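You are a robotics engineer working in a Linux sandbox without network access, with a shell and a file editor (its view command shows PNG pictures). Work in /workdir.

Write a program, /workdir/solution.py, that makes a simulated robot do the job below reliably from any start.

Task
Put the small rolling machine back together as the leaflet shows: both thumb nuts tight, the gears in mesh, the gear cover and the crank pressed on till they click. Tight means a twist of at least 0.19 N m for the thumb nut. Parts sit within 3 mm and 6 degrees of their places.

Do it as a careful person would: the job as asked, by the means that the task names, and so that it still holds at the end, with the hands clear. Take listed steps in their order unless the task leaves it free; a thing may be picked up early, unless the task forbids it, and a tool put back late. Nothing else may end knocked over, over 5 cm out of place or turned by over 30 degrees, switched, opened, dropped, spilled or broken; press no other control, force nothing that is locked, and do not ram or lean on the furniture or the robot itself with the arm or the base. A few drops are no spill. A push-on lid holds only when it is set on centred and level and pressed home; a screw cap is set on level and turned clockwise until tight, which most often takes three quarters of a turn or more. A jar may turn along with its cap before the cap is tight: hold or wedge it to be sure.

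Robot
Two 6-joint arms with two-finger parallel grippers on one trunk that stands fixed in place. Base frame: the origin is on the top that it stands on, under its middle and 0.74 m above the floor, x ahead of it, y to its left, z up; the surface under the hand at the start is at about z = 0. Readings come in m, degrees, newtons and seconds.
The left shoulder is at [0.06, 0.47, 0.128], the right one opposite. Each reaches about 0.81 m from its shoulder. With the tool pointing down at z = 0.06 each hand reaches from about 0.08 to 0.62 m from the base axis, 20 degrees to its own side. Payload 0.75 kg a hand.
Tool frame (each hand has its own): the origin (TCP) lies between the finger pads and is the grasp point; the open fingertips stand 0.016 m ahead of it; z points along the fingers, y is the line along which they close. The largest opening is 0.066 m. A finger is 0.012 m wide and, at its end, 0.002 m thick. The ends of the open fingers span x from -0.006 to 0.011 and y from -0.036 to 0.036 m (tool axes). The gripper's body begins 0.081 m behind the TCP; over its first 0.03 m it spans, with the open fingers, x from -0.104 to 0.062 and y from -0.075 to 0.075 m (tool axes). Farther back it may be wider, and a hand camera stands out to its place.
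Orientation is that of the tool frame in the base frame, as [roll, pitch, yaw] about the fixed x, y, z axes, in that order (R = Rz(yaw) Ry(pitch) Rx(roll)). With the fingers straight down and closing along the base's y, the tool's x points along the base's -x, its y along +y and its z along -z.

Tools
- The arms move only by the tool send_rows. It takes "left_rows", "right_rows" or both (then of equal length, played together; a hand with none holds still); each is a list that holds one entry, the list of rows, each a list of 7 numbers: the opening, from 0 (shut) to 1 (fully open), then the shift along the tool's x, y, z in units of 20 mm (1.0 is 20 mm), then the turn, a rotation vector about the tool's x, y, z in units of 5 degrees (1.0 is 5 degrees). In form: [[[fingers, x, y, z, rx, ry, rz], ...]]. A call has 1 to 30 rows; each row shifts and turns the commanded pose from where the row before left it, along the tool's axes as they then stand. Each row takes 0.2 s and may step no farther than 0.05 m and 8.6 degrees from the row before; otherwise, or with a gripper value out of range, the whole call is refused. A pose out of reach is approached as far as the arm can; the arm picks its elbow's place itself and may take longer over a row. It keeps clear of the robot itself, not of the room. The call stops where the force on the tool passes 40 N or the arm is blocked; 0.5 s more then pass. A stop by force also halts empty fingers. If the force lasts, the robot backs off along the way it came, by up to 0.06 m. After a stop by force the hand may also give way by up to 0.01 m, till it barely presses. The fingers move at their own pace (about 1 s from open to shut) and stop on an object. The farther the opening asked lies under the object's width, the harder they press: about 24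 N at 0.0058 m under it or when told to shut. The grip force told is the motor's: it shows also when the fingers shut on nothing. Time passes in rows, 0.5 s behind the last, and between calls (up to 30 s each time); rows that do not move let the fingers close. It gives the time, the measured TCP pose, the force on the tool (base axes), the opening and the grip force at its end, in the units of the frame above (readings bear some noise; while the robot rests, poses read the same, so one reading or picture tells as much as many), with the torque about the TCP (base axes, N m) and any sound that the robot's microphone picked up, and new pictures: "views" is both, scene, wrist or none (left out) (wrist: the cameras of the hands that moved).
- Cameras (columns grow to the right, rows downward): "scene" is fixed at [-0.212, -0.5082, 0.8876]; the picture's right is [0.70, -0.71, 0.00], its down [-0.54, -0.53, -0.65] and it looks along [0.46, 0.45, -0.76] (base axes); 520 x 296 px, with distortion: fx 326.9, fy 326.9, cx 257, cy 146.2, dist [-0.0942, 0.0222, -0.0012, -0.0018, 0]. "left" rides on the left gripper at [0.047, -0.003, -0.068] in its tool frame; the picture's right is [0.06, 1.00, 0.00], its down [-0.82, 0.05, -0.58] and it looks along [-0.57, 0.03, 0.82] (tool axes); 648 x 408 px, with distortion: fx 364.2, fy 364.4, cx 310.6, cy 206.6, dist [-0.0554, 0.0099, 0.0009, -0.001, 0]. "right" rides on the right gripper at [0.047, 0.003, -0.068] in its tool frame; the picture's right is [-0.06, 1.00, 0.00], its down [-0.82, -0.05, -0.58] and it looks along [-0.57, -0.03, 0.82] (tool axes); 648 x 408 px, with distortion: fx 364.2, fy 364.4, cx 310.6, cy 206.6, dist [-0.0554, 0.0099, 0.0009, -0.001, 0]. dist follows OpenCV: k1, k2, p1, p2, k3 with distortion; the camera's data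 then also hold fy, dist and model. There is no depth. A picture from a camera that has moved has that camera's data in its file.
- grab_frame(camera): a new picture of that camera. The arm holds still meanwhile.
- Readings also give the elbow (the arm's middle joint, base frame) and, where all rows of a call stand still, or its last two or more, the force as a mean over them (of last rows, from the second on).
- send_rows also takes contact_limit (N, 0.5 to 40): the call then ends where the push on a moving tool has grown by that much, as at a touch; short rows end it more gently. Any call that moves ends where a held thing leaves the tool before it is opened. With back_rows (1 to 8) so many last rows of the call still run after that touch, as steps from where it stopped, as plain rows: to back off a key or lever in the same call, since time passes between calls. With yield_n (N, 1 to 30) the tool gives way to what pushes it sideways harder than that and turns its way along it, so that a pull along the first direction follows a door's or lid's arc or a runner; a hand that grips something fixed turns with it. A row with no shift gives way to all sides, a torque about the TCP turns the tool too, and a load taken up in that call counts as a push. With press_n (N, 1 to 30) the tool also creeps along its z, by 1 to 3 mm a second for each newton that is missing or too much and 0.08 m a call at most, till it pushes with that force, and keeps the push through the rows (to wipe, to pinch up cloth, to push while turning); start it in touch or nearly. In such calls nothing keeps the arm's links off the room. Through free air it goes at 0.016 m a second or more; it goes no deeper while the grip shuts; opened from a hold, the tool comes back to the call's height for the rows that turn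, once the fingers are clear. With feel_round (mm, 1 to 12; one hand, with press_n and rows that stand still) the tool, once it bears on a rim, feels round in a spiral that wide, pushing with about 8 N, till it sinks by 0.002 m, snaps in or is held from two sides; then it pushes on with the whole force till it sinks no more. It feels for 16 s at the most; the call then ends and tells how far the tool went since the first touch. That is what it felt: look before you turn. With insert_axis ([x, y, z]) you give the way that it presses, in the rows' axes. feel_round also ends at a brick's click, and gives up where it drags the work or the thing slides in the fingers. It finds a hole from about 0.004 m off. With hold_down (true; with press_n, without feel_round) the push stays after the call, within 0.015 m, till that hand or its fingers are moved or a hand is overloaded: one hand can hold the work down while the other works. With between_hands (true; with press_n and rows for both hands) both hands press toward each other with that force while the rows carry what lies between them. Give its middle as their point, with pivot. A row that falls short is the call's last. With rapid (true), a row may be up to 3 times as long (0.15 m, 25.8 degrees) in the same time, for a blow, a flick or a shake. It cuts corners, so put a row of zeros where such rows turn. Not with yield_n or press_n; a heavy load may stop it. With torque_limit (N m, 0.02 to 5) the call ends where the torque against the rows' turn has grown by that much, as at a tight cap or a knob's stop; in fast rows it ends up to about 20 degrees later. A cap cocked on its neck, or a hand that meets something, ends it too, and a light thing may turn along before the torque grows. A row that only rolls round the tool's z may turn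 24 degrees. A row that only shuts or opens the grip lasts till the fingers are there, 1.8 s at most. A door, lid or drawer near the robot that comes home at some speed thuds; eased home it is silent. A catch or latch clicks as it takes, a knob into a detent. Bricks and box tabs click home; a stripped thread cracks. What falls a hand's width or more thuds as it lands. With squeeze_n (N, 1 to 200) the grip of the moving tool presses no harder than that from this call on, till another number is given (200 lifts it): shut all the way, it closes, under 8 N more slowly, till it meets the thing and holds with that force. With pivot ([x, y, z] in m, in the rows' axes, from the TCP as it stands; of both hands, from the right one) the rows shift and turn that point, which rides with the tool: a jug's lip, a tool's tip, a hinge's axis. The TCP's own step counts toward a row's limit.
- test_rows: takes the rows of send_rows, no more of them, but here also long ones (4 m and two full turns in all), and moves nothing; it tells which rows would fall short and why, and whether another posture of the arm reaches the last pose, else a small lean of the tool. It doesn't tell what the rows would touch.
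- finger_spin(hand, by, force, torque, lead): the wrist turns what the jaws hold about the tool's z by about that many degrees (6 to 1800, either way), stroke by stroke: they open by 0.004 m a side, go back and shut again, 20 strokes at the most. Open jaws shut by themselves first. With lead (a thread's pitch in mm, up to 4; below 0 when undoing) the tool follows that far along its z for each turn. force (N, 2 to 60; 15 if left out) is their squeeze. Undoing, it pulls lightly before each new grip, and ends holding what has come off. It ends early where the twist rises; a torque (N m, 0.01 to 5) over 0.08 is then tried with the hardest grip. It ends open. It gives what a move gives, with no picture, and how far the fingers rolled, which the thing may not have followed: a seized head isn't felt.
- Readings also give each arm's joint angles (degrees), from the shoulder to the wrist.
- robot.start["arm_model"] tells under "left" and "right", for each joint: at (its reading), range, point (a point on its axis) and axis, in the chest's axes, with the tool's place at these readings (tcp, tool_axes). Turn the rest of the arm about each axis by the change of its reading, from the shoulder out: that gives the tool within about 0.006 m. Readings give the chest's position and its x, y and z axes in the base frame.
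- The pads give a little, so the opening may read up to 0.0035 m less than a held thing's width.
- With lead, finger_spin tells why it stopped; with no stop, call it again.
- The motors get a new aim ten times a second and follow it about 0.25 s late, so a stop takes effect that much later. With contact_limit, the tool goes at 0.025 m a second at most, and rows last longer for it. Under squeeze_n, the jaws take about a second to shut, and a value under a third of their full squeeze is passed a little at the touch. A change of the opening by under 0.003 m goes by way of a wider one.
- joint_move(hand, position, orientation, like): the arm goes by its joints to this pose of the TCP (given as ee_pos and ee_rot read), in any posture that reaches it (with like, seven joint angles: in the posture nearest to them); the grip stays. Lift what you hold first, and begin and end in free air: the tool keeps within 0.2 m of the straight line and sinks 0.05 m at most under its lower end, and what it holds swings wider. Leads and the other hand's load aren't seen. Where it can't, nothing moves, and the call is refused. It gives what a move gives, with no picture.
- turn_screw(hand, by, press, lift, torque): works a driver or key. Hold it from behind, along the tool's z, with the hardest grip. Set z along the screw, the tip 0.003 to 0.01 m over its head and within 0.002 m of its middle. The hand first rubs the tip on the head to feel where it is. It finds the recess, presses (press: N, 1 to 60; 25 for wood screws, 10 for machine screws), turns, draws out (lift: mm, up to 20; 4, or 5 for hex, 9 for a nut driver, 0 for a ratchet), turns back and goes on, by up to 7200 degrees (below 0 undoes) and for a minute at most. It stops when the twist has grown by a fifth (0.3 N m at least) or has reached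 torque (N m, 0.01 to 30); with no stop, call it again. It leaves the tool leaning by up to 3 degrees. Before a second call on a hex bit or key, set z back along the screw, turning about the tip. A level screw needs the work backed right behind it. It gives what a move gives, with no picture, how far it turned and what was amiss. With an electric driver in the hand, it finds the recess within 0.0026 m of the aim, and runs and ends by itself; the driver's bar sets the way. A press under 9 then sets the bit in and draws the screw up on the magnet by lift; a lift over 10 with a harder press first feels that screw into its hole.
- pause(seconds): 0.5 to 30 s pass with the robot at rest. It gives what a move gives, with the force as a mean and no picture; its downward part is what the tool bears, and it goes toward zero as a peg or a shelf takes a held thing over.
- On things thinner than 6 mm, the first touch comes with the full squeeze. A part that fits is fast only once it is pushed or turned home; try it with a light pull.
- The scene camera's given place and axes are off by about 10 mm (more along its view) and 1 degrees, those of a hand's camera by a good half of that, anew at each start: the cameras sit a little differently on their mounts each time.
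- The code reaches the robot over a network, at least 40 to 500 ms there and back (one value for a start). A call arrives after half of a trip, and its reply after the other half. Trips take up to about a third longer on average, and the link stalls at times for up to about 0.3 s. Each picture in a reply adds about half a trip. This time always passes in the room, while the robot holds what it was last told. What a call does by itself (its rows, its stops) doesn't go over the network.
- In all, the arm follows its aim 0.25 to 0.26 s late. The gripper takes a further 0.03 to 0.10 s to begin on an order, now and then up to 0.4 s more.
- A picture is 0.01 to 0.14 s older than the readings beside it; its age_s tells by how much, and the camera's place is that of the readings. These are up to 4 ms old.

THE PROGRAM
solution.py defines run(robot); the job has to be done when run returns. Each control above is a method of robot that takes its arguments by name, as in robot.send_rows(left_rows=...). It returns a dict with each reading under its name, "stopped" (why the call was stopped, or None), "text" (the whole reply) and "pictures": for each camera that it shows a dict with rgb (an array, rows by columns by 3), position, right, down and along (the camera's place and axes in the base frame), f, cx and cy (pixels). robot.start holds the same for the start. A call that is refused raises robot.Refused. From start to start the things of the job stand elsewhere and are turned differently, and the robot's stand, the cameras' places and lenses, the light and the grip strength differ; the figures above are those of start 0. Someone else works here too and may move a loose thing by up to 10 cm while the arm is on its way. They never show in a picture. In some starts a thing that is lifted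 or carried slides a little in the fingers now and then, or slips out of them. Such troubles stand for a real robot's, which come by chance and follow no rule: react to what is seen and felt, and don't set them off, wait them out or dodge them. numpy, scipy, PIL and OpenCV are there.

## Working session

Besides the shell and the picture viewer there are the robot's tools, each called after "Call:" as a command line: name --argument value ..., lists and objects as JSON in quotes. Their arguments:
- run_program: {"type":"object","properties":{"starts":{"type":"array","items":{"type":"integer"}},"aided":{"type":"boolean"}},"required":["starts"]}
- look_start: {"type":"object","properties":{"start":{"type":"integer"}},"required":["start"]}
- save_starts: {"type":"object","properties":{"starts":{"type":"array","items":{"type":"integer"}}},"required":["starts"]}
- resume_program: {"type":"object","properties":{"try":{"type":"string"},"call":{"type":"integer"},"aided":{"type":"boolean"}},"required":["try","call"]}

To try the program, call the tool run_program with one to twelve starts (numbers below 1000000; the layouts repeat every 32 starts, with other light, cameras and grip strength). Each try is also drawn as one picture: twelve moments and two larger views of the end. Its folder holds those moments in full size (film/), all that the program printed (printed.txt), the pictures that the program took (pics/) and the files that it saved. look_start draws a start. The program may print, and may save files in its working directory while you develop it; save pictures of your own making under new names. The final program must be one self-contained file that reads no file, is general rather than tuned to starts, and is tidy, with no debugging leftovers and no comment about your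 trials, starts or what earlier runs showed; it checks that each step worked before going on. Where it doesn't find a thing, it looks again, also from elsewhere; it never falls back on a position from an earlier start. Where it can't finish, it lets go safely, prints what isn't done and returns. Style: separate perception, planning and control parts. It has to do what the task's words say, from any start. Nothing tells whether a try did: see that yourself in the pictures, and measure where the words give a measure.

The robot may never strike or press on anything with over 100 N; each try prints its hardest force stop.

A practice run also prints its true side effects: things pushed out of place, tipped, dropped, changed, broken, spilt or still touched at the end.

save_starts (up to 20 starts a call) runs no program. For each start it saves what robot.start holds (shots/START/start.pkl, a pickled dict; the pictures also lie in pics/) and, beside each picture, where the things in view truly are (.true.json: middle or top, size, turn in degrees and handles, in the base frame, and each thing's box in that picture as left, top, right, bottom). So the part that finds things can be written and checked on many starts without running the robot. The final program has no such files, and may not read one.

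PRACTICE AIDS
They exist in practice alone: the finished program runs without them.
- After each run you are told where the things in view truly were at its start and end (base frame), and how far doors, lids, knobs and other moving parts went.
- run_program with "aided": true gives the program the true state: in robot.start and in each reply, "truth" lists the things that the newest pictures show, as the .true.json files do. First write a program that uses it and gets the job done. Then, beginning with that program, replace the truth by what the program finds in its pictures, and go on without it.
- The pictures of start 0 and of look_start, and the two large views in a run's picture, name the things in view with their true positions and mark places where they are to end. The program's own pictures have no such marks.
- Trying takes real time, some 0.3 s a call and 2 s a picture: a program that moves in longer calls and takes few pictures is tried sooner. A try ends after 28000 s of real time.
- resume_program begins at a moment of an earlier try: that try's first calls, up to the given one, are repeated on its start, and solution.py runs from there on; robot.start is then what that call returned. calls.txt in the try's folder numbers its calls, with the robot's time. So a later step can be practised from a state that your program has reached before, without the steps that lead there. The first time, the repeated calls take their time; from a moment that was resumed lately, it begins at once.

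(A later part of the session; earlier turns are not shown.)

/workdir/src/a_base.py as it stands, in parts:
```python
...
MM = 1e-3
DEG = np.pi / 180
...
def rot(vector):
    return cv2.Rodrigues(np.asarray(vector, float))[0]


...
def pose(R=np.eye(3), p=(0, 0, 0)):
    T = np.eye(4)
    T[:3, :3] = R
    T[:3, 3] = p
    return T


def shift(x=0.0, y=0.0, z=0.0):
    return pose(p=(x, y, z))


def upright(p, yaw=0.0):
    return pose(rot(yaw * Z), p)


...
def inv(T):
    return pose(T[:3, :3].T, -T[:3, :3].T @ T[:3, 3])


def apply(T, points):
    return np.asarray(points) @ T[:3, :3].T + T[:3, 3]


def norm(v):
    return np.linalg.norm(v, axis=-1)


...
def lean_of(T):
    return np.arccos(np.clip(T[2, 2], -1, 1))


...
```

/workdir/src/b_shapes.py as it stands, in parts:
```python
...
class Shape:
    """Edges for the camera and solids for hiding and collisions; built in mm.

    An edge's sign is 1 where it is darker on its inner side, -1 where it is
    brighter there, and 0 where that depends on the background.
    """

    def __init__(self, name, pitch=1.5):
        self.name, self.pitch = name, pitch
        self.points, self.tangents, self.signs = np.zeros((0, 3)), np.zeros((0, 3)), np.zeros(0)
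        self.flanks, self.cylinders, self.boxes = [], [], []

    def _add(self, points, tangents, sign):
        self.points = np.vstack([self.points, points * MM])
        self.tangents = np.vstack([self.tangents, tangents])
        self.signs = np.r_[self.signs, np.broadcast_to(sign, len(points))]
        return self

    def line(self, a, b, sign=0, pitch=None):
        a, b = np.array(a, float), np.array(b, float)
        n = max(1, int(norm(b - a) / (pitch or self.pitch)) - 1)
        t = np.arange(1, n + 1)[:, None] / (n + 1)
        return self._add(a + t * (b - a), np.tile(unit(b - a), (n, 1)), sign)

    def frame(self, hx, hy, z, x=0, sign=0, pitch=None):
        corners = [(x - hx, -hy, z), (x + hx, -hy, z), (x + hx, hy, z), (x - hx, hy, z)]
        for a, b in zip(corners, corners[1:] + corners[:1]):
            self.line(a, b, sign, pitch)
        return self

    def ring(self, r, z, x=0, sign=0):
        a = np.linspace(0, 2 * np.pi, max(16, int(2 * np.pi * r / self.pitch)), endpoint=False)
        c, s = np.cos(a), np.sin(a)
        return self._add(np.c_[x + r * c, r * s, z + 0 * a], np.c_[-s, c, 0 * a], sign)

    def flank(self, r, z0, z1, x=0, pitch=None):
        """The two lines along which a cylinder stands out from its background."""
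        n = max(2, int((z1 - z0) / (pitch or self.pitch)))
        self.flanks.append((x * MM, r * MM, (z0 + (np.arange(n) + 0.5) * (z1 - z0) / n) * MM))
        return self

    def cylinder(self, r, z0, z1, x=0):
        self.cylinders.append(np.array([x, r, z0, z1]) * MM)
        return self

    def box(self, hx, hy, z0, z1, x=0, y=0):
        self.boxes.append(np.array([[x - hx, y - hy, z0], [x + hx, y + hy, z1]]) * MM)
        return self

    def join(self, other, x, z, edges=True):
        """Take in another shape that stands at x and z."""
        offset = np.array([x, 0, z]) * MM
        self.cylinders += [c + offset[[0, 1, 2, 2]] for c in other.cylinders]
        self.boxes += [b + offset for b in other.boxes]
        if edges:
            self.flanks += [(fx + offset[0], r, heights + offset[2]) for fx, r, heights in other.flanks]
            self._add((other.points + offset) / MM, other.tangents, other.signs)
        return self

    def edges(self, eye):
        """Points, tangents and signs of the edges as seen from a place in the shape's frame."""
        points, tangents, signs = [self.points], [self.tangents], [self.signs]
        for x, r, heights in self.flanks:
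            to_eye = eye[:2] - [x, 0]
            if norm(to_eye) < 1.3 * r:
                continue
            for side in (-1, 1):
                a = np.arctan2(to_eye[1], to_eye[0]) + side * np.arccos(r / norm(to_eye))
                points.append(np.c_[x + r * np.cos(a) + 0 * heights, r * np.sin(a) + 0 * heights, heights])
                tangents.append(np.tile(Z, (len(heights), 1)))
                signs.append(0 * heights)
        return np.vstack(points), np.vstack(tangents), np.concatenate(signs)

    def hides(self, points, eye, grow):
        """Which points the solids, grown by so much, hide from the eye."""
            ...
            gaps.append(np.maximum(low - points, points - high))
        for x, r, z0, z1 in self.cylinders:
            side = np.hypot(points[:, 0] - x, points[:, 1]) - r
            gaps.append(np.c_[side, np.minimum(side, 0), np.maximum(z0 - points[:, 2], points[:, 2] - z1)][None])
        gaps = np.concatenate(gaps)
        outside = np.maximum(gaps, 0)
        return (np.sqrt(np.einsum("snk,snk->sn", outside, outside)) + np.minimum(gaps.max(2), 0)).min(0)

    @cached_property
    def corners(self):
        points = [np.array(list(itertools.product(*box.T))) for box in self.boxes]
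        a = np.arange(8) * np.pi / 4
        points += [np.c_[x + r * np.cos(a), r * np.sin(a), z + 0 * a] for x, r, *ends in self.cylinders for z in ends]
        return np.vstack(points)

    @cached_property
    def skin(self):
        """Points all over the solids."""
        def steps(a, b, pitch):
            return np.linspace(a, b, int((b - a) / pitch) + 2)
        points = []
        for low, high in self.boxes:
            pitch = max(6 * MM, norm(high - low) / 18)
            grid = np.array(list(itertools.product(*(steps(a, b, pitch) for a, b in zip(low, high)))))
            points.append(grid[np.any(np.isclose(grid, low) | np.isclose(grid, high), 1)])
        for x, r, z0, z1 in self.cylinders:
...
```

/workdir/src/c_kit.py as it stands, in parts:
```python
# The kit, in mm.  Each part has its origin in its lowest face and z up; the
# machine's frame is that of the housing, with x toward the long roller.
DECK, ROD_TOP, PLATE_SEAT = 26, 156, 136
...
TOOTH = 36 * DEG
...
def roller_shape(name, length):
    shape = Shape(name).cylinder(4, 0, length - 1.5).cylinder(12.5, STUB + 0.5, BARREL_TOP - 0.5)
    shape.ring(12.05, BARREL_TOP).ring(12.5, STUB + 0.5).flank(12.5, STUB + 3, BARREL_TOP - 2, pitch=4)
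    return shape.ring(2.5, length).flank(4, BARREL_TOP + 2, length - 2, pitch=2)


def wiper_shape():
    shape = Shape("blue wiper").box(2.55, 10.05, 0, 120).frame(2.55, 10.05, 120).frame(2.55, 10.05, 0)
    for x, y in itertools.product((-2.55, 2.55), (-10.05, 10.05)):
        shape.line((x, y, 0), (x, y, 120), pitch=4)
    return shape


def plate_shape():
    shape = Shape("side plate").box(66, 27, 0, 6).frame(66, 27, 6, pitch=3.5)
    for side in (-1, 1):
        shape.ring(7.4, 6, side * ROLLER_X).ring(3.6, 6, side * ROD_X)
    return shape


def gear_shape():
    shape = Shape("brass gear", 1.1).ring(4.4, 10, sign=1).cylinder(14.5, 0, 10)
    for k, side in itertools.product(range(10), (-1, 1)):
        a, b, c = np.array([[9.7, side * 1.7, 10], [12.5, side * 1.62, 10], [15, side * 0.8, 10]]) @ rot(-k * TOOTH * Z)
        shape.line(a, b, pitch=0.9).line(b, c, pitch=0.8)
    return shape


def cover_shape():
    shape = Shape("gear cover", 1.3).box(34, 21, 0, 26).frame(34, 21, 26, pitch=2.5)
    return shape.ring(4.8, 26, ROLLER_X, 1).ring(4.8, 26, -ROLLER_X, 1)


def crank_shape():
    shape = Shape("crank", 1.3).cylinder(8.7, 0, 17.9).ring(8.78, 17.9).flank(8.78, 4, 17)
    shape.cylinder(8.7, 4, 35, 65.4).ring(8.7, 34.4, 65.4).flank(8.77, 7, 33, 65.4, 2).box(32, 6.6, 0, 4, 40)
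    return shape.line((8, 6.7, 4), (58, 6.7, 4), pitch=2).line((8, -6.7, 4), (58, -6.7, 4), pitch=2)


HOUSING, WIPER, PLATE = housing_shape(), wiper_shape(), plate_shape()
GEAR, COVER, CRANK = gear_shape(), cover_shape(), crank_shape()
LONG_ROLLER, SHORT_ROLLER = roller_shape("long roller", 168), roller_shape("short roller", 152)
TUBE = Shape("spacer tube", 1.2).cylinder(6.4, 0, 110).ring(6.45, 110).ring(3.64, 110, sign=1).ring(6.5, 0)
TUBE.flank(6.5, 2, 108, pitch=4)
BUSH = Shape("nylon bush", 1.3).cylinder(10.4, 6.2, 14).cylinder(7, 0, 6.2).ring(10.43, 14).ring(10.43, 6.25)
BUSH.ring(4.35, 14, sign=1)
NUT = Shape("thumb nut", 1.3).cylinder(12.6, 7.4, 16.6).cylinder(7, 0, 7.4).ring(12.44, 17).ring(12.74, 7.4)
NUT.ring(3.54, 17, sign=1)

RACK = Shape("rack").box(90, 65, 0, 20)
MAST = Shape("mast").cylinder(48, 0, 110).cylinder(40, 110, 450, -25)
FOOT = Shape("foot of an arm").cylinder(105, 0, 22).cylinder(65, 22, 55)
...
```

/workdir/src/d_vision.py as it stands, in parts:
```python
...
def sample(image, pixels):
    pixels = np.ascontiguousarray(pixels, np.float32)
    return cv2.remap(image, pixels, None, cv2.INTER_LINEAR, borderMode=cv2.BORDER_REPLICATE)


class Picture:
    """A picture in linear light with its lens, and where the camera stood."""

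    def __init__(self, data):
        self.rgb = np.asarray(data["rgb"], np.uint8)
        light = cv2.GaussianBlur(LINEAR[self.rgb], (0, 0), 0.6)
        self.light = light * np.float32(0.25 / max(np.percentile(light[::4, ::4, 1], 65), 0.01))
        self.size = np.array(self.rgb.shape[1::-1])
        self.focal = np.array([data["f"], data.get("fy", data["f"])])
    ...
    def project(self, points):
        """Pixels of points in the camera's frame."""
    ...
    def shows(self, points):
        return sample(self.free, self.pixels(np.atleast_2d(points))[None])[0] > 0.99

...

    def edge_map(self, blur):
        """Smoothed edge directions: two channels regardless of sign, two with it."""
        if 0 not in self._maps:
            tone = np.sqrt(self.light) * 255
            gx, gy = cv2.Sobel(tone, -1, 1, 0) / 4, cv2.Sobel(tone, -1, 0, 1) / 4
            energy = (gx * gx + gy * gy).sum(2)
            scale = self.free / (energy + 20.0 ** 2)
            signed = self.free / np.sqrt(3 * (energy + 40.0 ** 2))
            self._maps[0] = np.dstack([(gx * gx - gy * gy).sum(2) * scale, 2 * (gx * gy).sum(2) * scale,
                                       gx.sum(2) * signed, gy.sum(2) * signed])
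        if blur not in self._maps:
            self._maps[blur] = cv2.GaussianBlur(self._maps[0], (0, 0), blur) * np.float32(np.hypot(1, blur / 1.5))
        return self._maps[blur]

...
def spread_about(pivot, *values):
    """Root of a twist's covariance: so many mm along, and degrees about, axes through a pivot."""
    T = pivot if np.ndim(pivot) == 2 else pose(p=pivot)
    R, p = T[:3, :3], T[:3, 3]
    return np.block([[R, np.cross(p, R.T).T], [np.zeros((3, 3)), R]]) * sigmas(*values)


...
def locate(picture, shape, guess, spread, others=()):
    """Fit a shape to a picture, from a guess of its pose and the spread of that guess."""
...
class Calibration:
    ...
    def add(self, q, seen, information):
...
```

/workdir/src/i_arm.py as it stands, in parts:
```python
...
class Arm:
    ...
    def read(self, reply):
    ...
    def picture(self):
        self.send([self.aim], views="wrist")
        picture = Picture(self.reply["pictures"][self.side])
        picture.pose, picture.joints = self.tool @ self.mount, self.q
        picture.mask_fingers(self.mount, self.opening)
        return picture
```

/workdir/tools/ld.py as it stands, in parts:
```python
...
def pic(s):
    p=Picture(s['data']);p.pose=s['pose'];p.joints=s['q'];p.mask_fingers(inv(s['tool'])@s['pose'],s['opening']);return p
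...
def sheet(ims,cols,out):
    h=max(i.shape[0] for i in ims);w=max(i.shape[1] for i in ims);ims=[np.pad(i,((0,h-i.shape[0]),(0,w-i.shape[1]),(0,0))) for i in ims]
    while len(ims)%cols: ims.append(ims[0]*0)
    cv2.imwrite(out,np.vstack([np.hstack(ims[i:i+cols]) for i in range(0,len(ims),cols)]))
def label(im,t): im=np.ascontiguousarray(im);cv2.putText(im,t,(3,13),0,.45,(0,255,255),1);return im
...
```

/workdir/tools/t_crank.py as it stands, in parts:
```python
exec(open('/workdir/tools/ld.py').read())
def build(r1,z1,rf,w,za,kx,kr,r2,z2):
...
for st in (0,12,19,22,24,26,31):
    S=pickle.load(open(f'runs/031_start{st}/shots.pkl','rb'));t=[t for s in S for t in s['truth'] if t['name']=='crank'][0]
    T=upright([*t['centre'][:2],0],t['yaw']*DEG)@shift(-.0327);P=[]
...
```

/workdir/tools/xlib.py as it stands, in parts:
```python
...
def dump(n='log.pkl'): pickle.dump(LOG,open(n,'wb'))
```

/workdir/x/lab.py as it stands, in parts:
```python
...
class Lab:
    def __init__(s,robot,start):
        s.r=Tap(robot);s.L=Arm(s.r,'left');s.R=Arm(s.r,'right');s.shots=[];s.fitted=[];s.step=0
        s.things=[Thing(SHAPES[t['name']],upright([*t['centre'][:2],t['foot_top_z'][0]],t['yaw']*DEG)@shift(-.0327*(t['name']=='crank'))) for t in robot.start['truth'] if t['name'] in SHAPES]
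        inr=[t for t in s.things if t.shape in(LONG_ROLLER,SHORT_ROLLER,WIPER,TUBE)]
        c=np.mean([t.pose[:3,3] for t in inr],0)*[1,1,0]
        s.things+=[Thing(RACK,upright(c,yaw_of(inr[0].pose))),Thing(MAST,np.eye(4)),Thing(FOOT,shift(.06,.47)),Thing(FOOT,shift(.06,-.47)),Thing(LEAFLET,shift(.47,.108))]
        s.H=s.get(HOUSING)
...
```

```bash
cd /workdir && python - <<'E'
import re
s=open('src/b_shapes.py').read()
s=s.replace('''    brighter there, and 0 where that depends on the background.
    """

    def __init__(self, name, pitch=1.5):
        self.name, self.pitch = name, pitch
''','''    brighter there, and 0 where that depends on the background.  Turns about z
    by the period change nothing; a round thing has the period 0.
    """

    def __init__(self, name, pitch=1.5, period=2 * np.pi):
        self.name, self.pitch, self.period = name, pitch, period
''')
s=s.replace('''    def edges(self, eye):''','''    def trace(self, other, x, y, z):
        """Take in the sharp edges of another shape that stands at this place."""
        return self._add(other.points / MM + [x, y, z], other.tangents, other.signs)

    def edges(self, eye):''')
s=s.replace('''            self._add((other.points + offset) / MM, other.tangents, other.signs)
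''','''            self.trace(other, x, 0, z)
''')
open('src/b_shapes.py','w').write(s)
s=open('src/c_kit.py').read()
s=s.replace('Shape(name).cylinder','Shape(name, period=0).cylinder').replace('Shape("blue wiper")','Shape("blue wiper", period=np.pi)').replace('Shape("side plate")','Shape("side plate", period=np.pi)')
s=s.replace('Shape("brass gear", 1.1)','Shape("brass gear", 1.1, TOOTH)').replace('Shape("gear cover", 1.3)','Shape("gear cover", 1.3, np.pi)')
s=s.replace('Shape("spacer tube", 1.2)','Shape("spacer tube", 1.2, 0)').replace('Shape("nylon bush", 1.3)','Shape("nylon bush", 1.3, 0)').replace('Shape("thumb nut", 1.3)','Shape("thumb nut", 1.3, 0)')
s=s.replace('''.cylinder(8.7, 0, 17.9).ring(8.78, 17.9).flank(8.78, 4, 17)
    shape.cylinder(8.7, 4, 35, 65.4).ring(8.7, 34.4, 65.4).flank(8.77, 7, 33, 65.4, 2).box(32, 6.6, 0, 4, 40)
    return shape.line((8, 6.7, 4), (58, 6.7, 4), pitch=2).line((8, -6.7, 4), (58, -6.7, 4), pitch=2)''','''.cylinder(8.4, 0, 18).ring(8.6, 18).flank(8.35, 2, 16)
    shape.cylinder(8.7, 4, 35, 65).ring(8.7, 34.3, 65).flank(8.85, 12, 32, 65, 2).box(32, 6.5, 0, 4, 40)
    return shape.line((9, 6.55, 4), (56, 6.55, 4), pitch=2).line((9, -6.55, 4), (56, -6.55, 4), pitch=2)''')
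s=s.replace('''RACK = Shape("rack").box(90, 65, 0, 20)
''','''# The rack is known by the tall parts in it, each with its place.
RACKED = [(LONG_ROLLER, (-60, 35, 9)), (SHORT_ROLLER, (0, 35, 9)), (TUBE, (60, 35, 20)),
          (WIPER, (-60, -35, 6)), (WIPER, (0, -35, 6)), (TUBE, (60, -35, 20))]
RACK = Shape("rack").box(90, 65, 0, 20).frame(90, 65, 20, pitch=5)
FULL_RACK = Shape("rack with its parts").trace(RACK, 0, 0, 0)
for racked, stand in RACKED:
    FULL_RACK.trace(racked, *stand)
''')
open('src/c_kit.py','w').write(s)
E
cat > src/e_scan.py <<'E'


# ---------------------------------------------------------------------------
# Perception: finding things anywhere on the table
# ---------------------------------------------------------------------------

class Overhead:
    """A picture's edges as they would lie on level planes, to slide outlines over."""

    CELL, LAYER, HALF, MARGIN = 1.5 * MM, 4 * MM, 190, 80

    def __init__(self, picture):
        self.picture = picture
        eye, along = picture.pose[:3, 3], picture.pose[:3, 2]
        x, y = (eye + 0.8 * eye[2] * along)[:2, None] + np.arange(-self.HALF, self.HALF) * self.CELL
        self.grid = np.stack(np.meshgrid(x, y, [0.0], indexing="ij"), -1)[:, :, 0]
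        self.tone = cv2.GaussianBlur(np.sqrt(picture.light) * 255, (0, 0), 0.5)
        self._layers, self._answers = {}, {}

    def layer(self, level):
        if level not in self._layers:
            points = apply(inv(self.picture.pose), self.grid + level * self.LAYER * Z).astype(np.float32)
            pixels = self.picture.project(points)
            free = cv2.erode(sample(self.picture.free, pixels), np.ones((3, 3))) > 0.99
            tone = sample(self.tone, pixels)
            gy, gx = cv2.Sobel(tone, -1, 1, 0) / 4, cv2.Sobel(tone, -1, 0, 1) / 4
            self._layers[level] = edge_channels(gx, gy, 1.0), free
        return self._layers[level]

    def answer(self, level, sector, signed):
        """How well each cell fits an edge whose normal lies in a sector of 15 degrees, in hundredths."""
        if (level, sector, signed) not in self._answers:
            channels, free = self.layer(level)
            angle, first = (sector * 15 * DEG, 2) if signed else (sector * 30 * DEG, 0)
            fit = np.float32(np.cos(angle)) * channels[..., first] + np.float32(np.sin(angle)) * channels[..., first + 1]
            fit = cv2.blur(cv2.dilate(100 * fit * np.abs(fit), np.ones((3, 3))), (2, 2), anchor=(0, 0))
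            self._answers[level, sector, signed] = np.pad(np.where(free, fit, 25).astype(np.int16), self.MARGIN)
        return self._answers[level, sector, signed]

    def candidates(self, shape, rest, most):
        """(score, pose) where the outline of a thing that rests like this fits best."""
        points, normals, signs = outline(shape, rest)
        middle = (points.min(0) + points.max(0)) / 2 * [1, 1, 0]
        period = shape.period if lean_of(rest) < DEG else 2 * np.pi
        n = int(period * norm((points - middle)[:, :2]).max() / (4 * MM)) + 1
        size = 2 * self.HALF
        best, turns = np.full((size, size), -9999, np.int16), np.zeros((size, size))
        for yaw in np.arange(n) * period / n:
            cells = np.rint((points - middle) @ rot(-yaw * Z) / [self.CELL, self.CELL, self.LAYER]).astype(int)
            sectors = np.rint((normals + yaw) / (15 * DEG)).astype(int) % np.where(signs, 24, 12)
            total = np.zeros((size, size), np.int16)
            for (i, j, level), sector, sign in zip(cells + [self.MARGIN, self.MARGIN, 0], sectors, signs):
                total += self.answer(level, sector, sign != 0)[i:i + size, j:j + size]
            turns[total > best] = yaw
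            best = np.maximum(best, total)
        found = []
        for _ in range(most):
            i, j = np.unravel_index(best.argmax(), best.shape)
            found.append((best[i, j] / len(points) / 100, upright(self.grid[i, j], turns[i, j]) @ pose(p=-middle) @ rest))
            best[max(i - 10, 0):i + 11, max(j - 10, 0):j + 11] = 0
        return found


def outline(shape, rest, most=64):
    """Points, directions of the normals and signs of the level edges that a resting thing shows from above."""
    eye = apply(inv(rest), 5 * Z)
    points, tangents, signs = shape.edges(eye)
    keep = np.abs(tangents @ rest[2, :3]) < 0.3
    if shape.boxes or shape.cylinders:
        keep &= ~shape.hides(points, eye, -0.35 * MM)
    keep &= apply(rest, points)[:, 2] > 0.15 * apply(rest, points)[:, 2].max() - 0.03 * (shape is FULL_RACK)
    keep = np.flatnonzero(keep)
    keep = keep[np.unique(np.linspace(0, len(keep) - 1, most).astype(int))]
    tangents = tangents[keep] @ rest[:3, :3].T
    return apply(rest, points[keep]), np.arctan2(-tangents[:, 0], tangents[:, 1]), signs[keep]
E
python - <<'E'
s=open('/workdir/src/d_vision.py').read()
s=s.replace('''            gx, gy = cv2.Sobel(tone, -1, 1, 0) / 4, cv2.Sobel(tone, -1, 0, 1) / 4
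            energy = (gx * gx + gy * gy).sum(2)
            scale = self.free / (energy + 20.0 ** 2)
            signed = self.free / np.sqrt(3 * (energy + 40.0 ** 2))
            self._maps[0] = np.dstack([(gx * gx - gy * gy).sum(2) * scale, 2 * (gx * gy).sum(2) * scale,
                                       gx.sum(2) * signed, gy.sum(2) * signed])
''','''            self._maps[0] = edge_channels(cv2.Sobel(tone, -1, 1, 0) / 4, cv2.Sobel(tone, -1, 0, 1) / 4, self.free)
''').replace('''        """Smoothed edge directions: two channels regardless of sign, two with it."""
''','').replace('''class Picture:''','''def edge_channels(gx, gy, weight):
    """Edge directions from colour gradients: two channels regardless of sign, two with it."""
    def total(image):
        return image[..., 0] + image[..., 1] + image[..., 2]
    xx, yy = total(gx * gx), total(gy * gy)
    plain, signed = weight / (xx + yy + 20.0 ** 2), weight / np.sqrt(3 * (xx + yy + 40.0 ** 2))
    return np.dstack([(xx - yy) * plain, 2 * total(gx * gy) * plain, total(gx) * signed, total(gy) * signed])


class Picture:''')
open('/workdir/src/d_vision.py','w').write(s)
E
cat > tools/t_scan.py <<'E'
exec(open('/workdir/tools/ld.py').read())
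cv2.setNumThreads(1)
SH=[(HOUSING,0),(PLATE,.012),(COVER,0),(CRANK,0),(GEAR,0),(BUSH,0),(NUT,0),(FULL_RACK,0)]
res={sh.name:[] for sh,_ in SH}
for st in map(int,sys.argv[1:]):
    S=pickle.load(open(f'runs/031_start{st}/shots.pkl','rb'));T=[]
    for s in S:
        for t in s['truth']:
            if 'centre' in t and not any(u['name']==t['name'] and norm(np.subtract(u['centre'],t['centre']))<.005 for u in T): T.append(t)
    tr={}
    for t in T: tr.setdefault(t['name'],[]).append(upright([*t['centre'][:2],t['foot_top_z'][0]],t['yaw']*DEG)@shift(-.0327*(t['name']=='crank')))
    tr[FULL_RACK.name]=[tr['long roller'][0]@shift(.06,-.035,-.009)]
    t1=t2=0
    for i,s in enumerate(S):
        p=pic(s);t0=time.time();o=Overhead(p);C=[(sh,o.candidates(sh,shift(z=z),4)) for sh,z in SH];t1+=time.time()-t0;t0=time.time()
        for sh,c in C:
            hit=set()
            for sc,P in c:
                d=[norm((P[:3,3]-Q[:3,3])[:2]) for Q in tr[sh.name]];true=min(d)<.03
                if true: hit.add(int(np.argmin(d)))
                f=None
                if sc>.33 and sh is not FULL_RACK: f=max((locate(p,sh,P@upright([0,0,0],a),spread_about([0,0,0],2.5,2.5,1.5+3*(s['tag']=='pre'),.4,.4,3*(sh.period>0)+5*(sh is GEAR))) for a in ([0,np.pi] if sh is HOUSING else [0])),key=lambda f:f.support)
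                res[sh.name].append((st,i,true,sc,f.support if f else 0,f.count if f else 0))
            for k,Q in enumerate(tr[sh.name]):
                if k not in hit and p.shows(apply(Q,sh.points)).mean()>.9 and norm(p.pose[:3,3]-Q[:3,3])<.42: print('miss',st,i,s['tag'],sh.name)
        t2+=time.time()-t0
    print(st,len(S),t1,t2)
pickle.dump(res,open('v/res.pkl','wb'))
W=420;ims=[]
for n,r in res.items():
    im=np.full((W,W,3),30,np.uint8)
    for g in np.arange(0,1.01,.1): cv2.line(im,(int(g*400),0),(int(g*400),W),(70,70,70));cv2.line(im,(0,410-int(g*400)),(W,410-int(g*400)),(70,70,70))
    for st,i,true,sc,su,c in r: cv2.circle(im,(int(sc*400),410-int((su or np.random.rand()*.1)*400)),2,(0,255,0) if true else (0,0,255),-1)
    ims.append(label(im,n))
sheet(ims,4,'v/a.png')
E
python tools/t_scan.py 0 12 19
```

```text
miss 0 0 pre crank
miss 0 6 cal crank
miss 0 14 L brass gear
miss 0 16 cal thumb nut
miss 0 16 cal thumb nut
0 26 20.771273851394653 22.59870171546936
miss 12 21 R thumb nut
12 24 18.774422883987427 18.77673101425171
miss 19 2 cal crank
miss 19 16 cal nylon bush
miss 19 16 cal nylon bush
19 25 19.287919521331787 19.5331130027771
```

View /workdir/v/a.png

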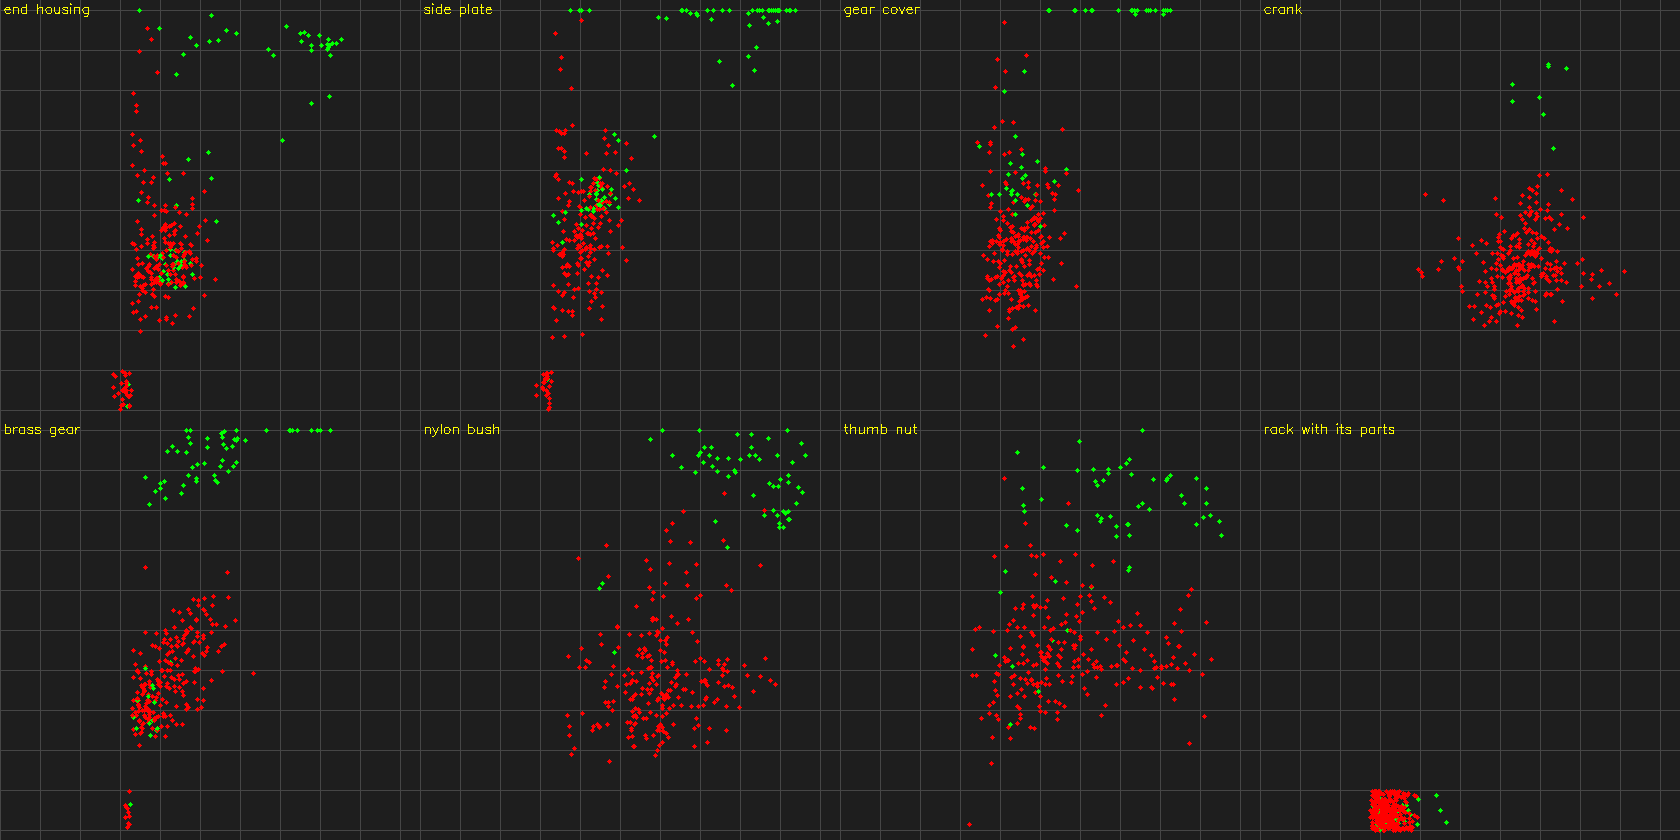

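```bash
cd /workdir && python - <<'E'
s=open('src/e_scan.py').read()
a=s.index('def outline(')
s=s[:a]+'''def outline(shape, rest, most=64):
    """Points, directions of the normals and signs of the level edges that a resting thing shows from above."""
    points, tangents, signs = shape.edges(apply(inv(rest), 5 * Z))
    hidden = sum(shape.hides(points, apply(inv(rest), [np.cos(a), np.sin(a), 2]), -0.35 * MM) for a in range(6))
    hidden[len(shape.points):] = 0
    keep = np.flatnonzero((np.abs(tangents @ rest[2, :3]) < 0.3) & (hidden < 2))
    keep = keep[np.unique(np.linspace(0, len(keep) - 1, most).astype(int))]
    tangents = tangents[keep] @ rest[:3, :3].T
    return apply(rest, points[keep]), np.arctan2(-tangents[:, 0], tangents[:, 1]), signs[keep]


def silhouette_test(picture, shape, T):
    """Shares of bare wood within a thing's outline, and in a band round it."""
    inner = np.zeros(picture.free.shape, np.uint8)
    for solid in shape.solid_corners:
        cv2.fillConvexPoly(inner, cv2.convexHull(np.rint(picture.pixels(apply(T, solid))).astype(np.int32)), 1)
    gap = cv2.distanceTransform(1 - inner, cv2.DIST_L2, 3) * norm(T[:3, 3] - picture.pose[:3, 3]) / picture.focal[0]
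    regions = cv2.erode(inner, np.ones((3, 3))) > 0, (gap > 4 * MM) & (gap < 12 * MM)
    return [float(picture.wood[region].sum() / max(picture.free[region].sum(), 1)) for region in regions]
'''
open('src/e_scan.py','w').write(s)
s=open('src/b_shapes.py').read()
s=s.replace('''    @cached_property
    def corners(self):
        points = [np.array(list(itertools.product(*box.T))) for box in self.boxes]
        a = np.arange(8) * np.pi / 4
        points += [np.c_[x + r * np.cos(a), r * np.sin(a), z + 0 * a] for x, r, *ends in self.cylinders for z in ends]
        return np.vstack(points)
''','''    @cached_property
    def solid_corners(self):
        a = np.arange(24) * np.pi / 6
        drums = [np.c_[x + r * np.cos(a), r * np.sin(a), np.repeat(ends, 12)] for x, r, *ends in self.cylinders]
        return drums + [np.array(list(itertools.product(*box.T))) for box in self.boxes]

    @cached_property
    def corners(self):
        return np.vstack(self.solid_corners)
''')
open('src/b_shapes.py','w').write(s)
s=open('src/d_vision.py').read()
s=s.replace('''    def edge_map(self, blur):''','''    @cached_property
    def wood(self):
        """1 where the picture shows the colour of the table."""
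        red, green, blue = cv2.split(cv2.GaussianBlur(self.light, (0, 0), 1.0) + 1e-3)
        red, blue = np.log(red / green), np.log(blue / green)
        return self.free * ((blue > -1.7) & (blue < -0.4) & (red > -0.25) & (red < 0.5) & (green > 0.03))

    def edge_map(self, blur):''')
open('src/d_vision.py','w').write(s)
s=open('tools/t_scan.py').read()
s=s.replace("(FULL_RACK,0)]","(LONG_ROLLER,.009),(SHORT_ROLLER,.009),(TUBE,.02),(WIPER,.006)]")
s=s.replace("res[sh.name].append((st,i,true,sc,f.support if f else 0,f.count if f else 0))","res[sh.name].append((st,i,true,sc,f.support if f else 0,f.count if f else 0,silhouette_test(p,sh,f.pose if f else P),f.pose if f else P,p.shows(apply(P,outline(sh,np.eye(4))[0])).mean()))")
s=s.replace("true=min(d)<.03","true=min(d)<(.03 if s['side']=='right' or s['tag']=='pre' or i<4 else .015)")
s=s.replace(".4,.4,3*(sh",".4,.4,3*(sh").replace("for st,i,true,sc,su,c in r: cv2.circle","for st,i,true,sc,su,c,w,P,v in r:\n        if (w[1]>.45 or true) and v>.6: cv2.circle").replace("(0,255,0) if true else","((0,255,0) if w[1]>.45 else (255,255,0)) if true else")
open('tools/t_scan.py','w').write(s)
E
python tools/t_scan.py 0 12 19 22
```

```text
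miss 0 0 pre spacer tube
miss 0 0 pre blue wiper
miss 0 2 cal spacer tube
miss 0 2 cal spacer tube
miss 0 3 cal blue wiper
miss 0 5 cal spacer tube
miss 0 5 cal blue wiper
miss 0 6 cal crank
miss 0 6 cal spacer tube
miss 0 6 cal spacer tube
miss 0 7 cal spacer tube
miss 0 11 L spacer tube
miss 0 11 L spacer tube
miss 0 11 L blue wiper
miss 0 12 L blue wiper
miss 0 14 L brass gear
miss 0 16 cal thumb nut
miss 0 16 cal thumb nut
0 26 13.069745063781738 36.38163375854492
miss 12 5 cal spacer tube
miss 12 8 L blue wiper
miss 12 13 L thumb nut
12 24 12.14046049118042 32.472355127334595
miss 19 0 pre spacer tube
miss 19 4 cal spacer tube
miss 19 16 cal nylon bush
miss 19 16 cal nylon bush
19 25 12.843110084533691 33.3038170337677
miss 22 0 pre spacer tube
miss 22 1 pre spacer tube
miss 22 1 pre blue wiper
miss 22 7 L blue wiper
miss 22 10 L blue wiper
miss 22 11 L blue wiper
miss 22 14 cal brass gear
22 23 12.725843906402588 33.63190984725952
```

View /workdir/v/a.png

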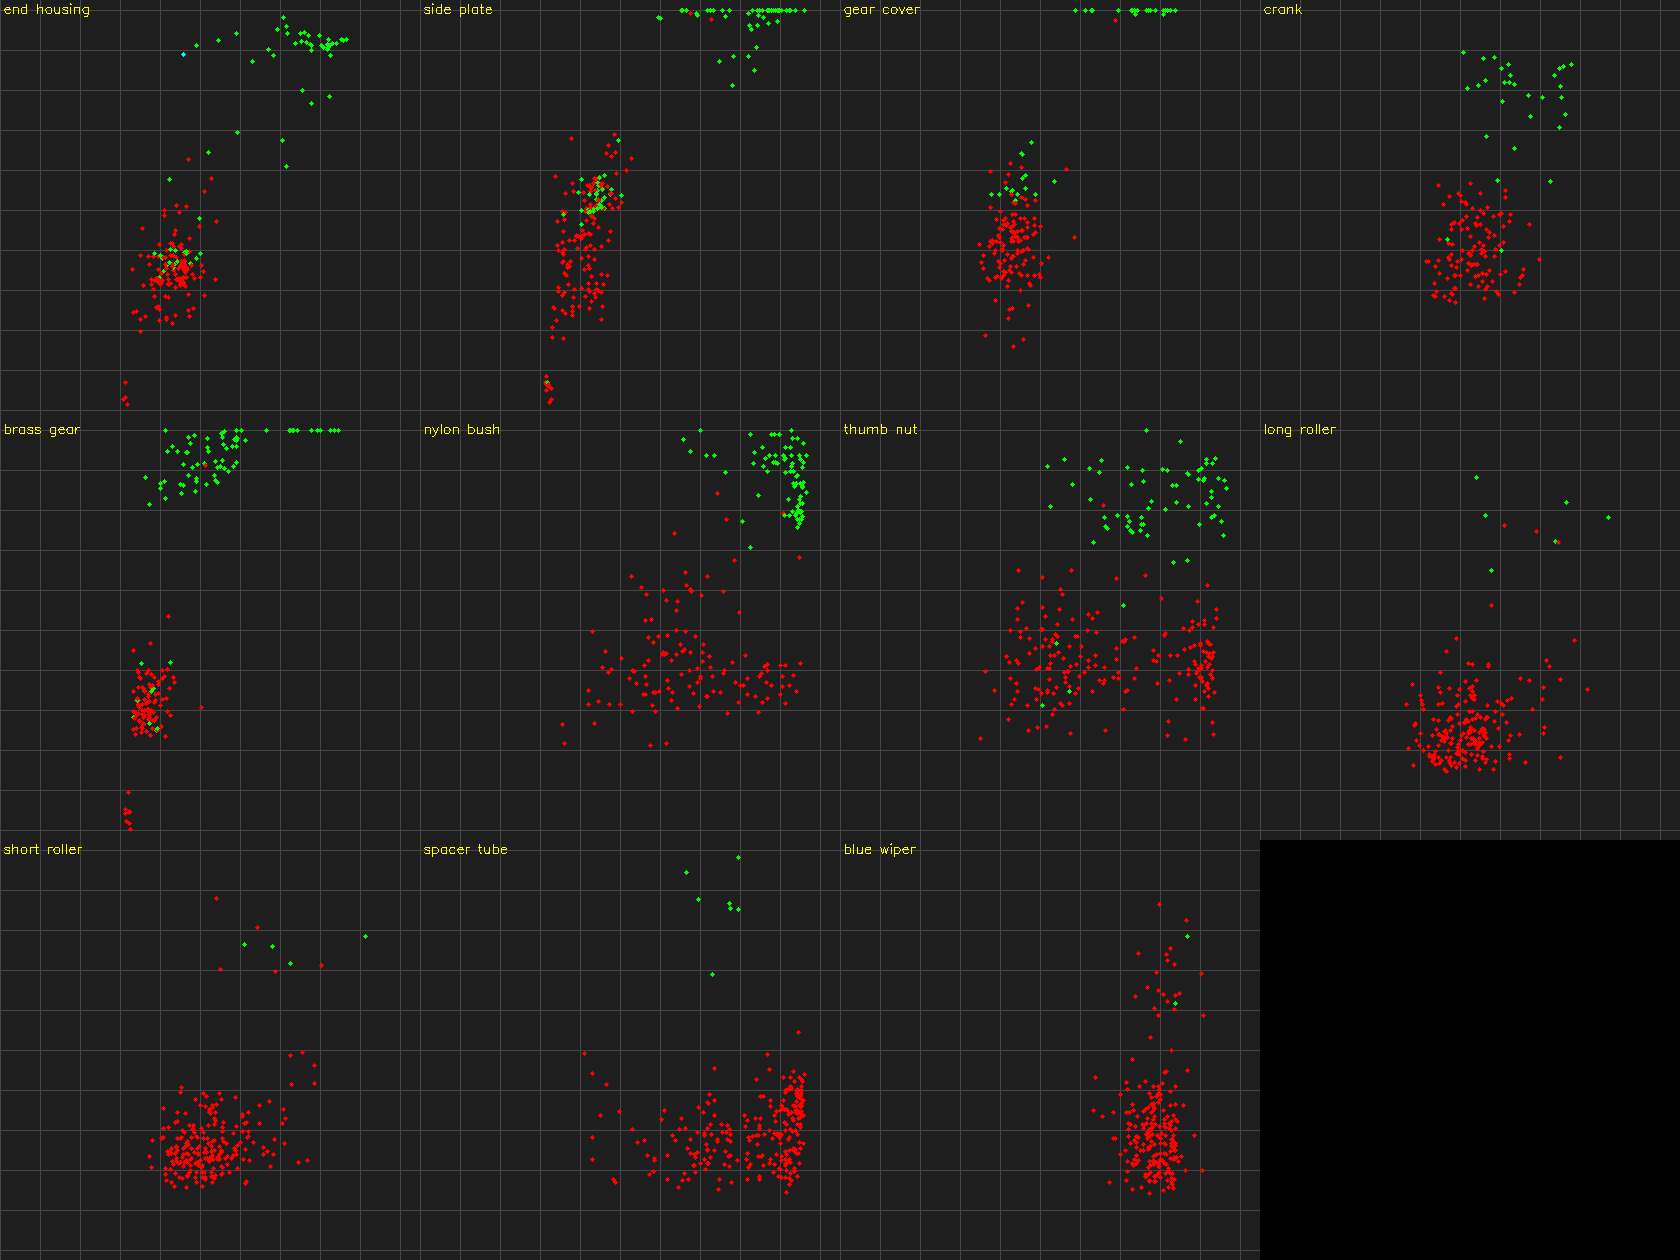

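```bash
cd /workdir && cat runs/0*/log.txt | grep '^ *#' | sed -E 's/^ *# [0-9]+ //; s/[-0-9.]+/N/g' | cut -c1-260 | sort | uniq -c | sort -rn | head -24; ls runs/030_start17; cat runs/030_start17/calls.txt | head -5; cat runs/030_start17/printed.txt | tail -5
```

```text
     10 send_rows stops so far: N, the hardest at N N
      5 send_rows left hand out of reach, approached as far as the arm can: row N (row N: joint N at its end (N is at the shoulder); short by N m and N degrees)
      3 send_rows left hand out of reach, approached as far as the arm can: row N (row N: the arm would meet the other arm; short by N m and N degrees)
      2 send_rows the right wrist leant on something, up to N N
      2 send_rows the left upper arm leant on something, up to N N
      2 send_rows heard: snap
      1 send_rows stops so far: N, the hardest at N N | stopped in row N (left hand): the force on the tool passed its limit at N N (the readings are from after the stop); the commanded pose is now the measured one
      1 send_rows stops so far: N, the hardest at N N | stopped in row N (left hand): the arm was blocked; the commanded pose is now the measured one
      1 send_rows stopped in row N (left hand): the torque grew by the amount asked; the commanded pose is now the measured one
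      1 send_rows stopped in row N (left hand): the arm was blocked (hand on the other arm); the commanded pose is now the measured one
      1 send_rows left hand out of reach, approached as far as the arm can: row N (row N: the arm would meet the other arm; short by N m and N degrees) | the right wrist leant on something, up to N N
      1 send_rows heard: thud
      1 grab_frame taken
      1 finger_spin fingers rolled: N | strokes: N
calls.txt
film
film.png
log.txt
pics
printed.txt
shots.pkl
solution.py
state_476.pkl
state_490.pkl
state_523.pkl
1 1.0 s joint_move
2 4.9 s send_rows
3 6.6 s send_rows
4 7.5 s send_rows
5 9.1 s send_rows
154.82560062408447
```

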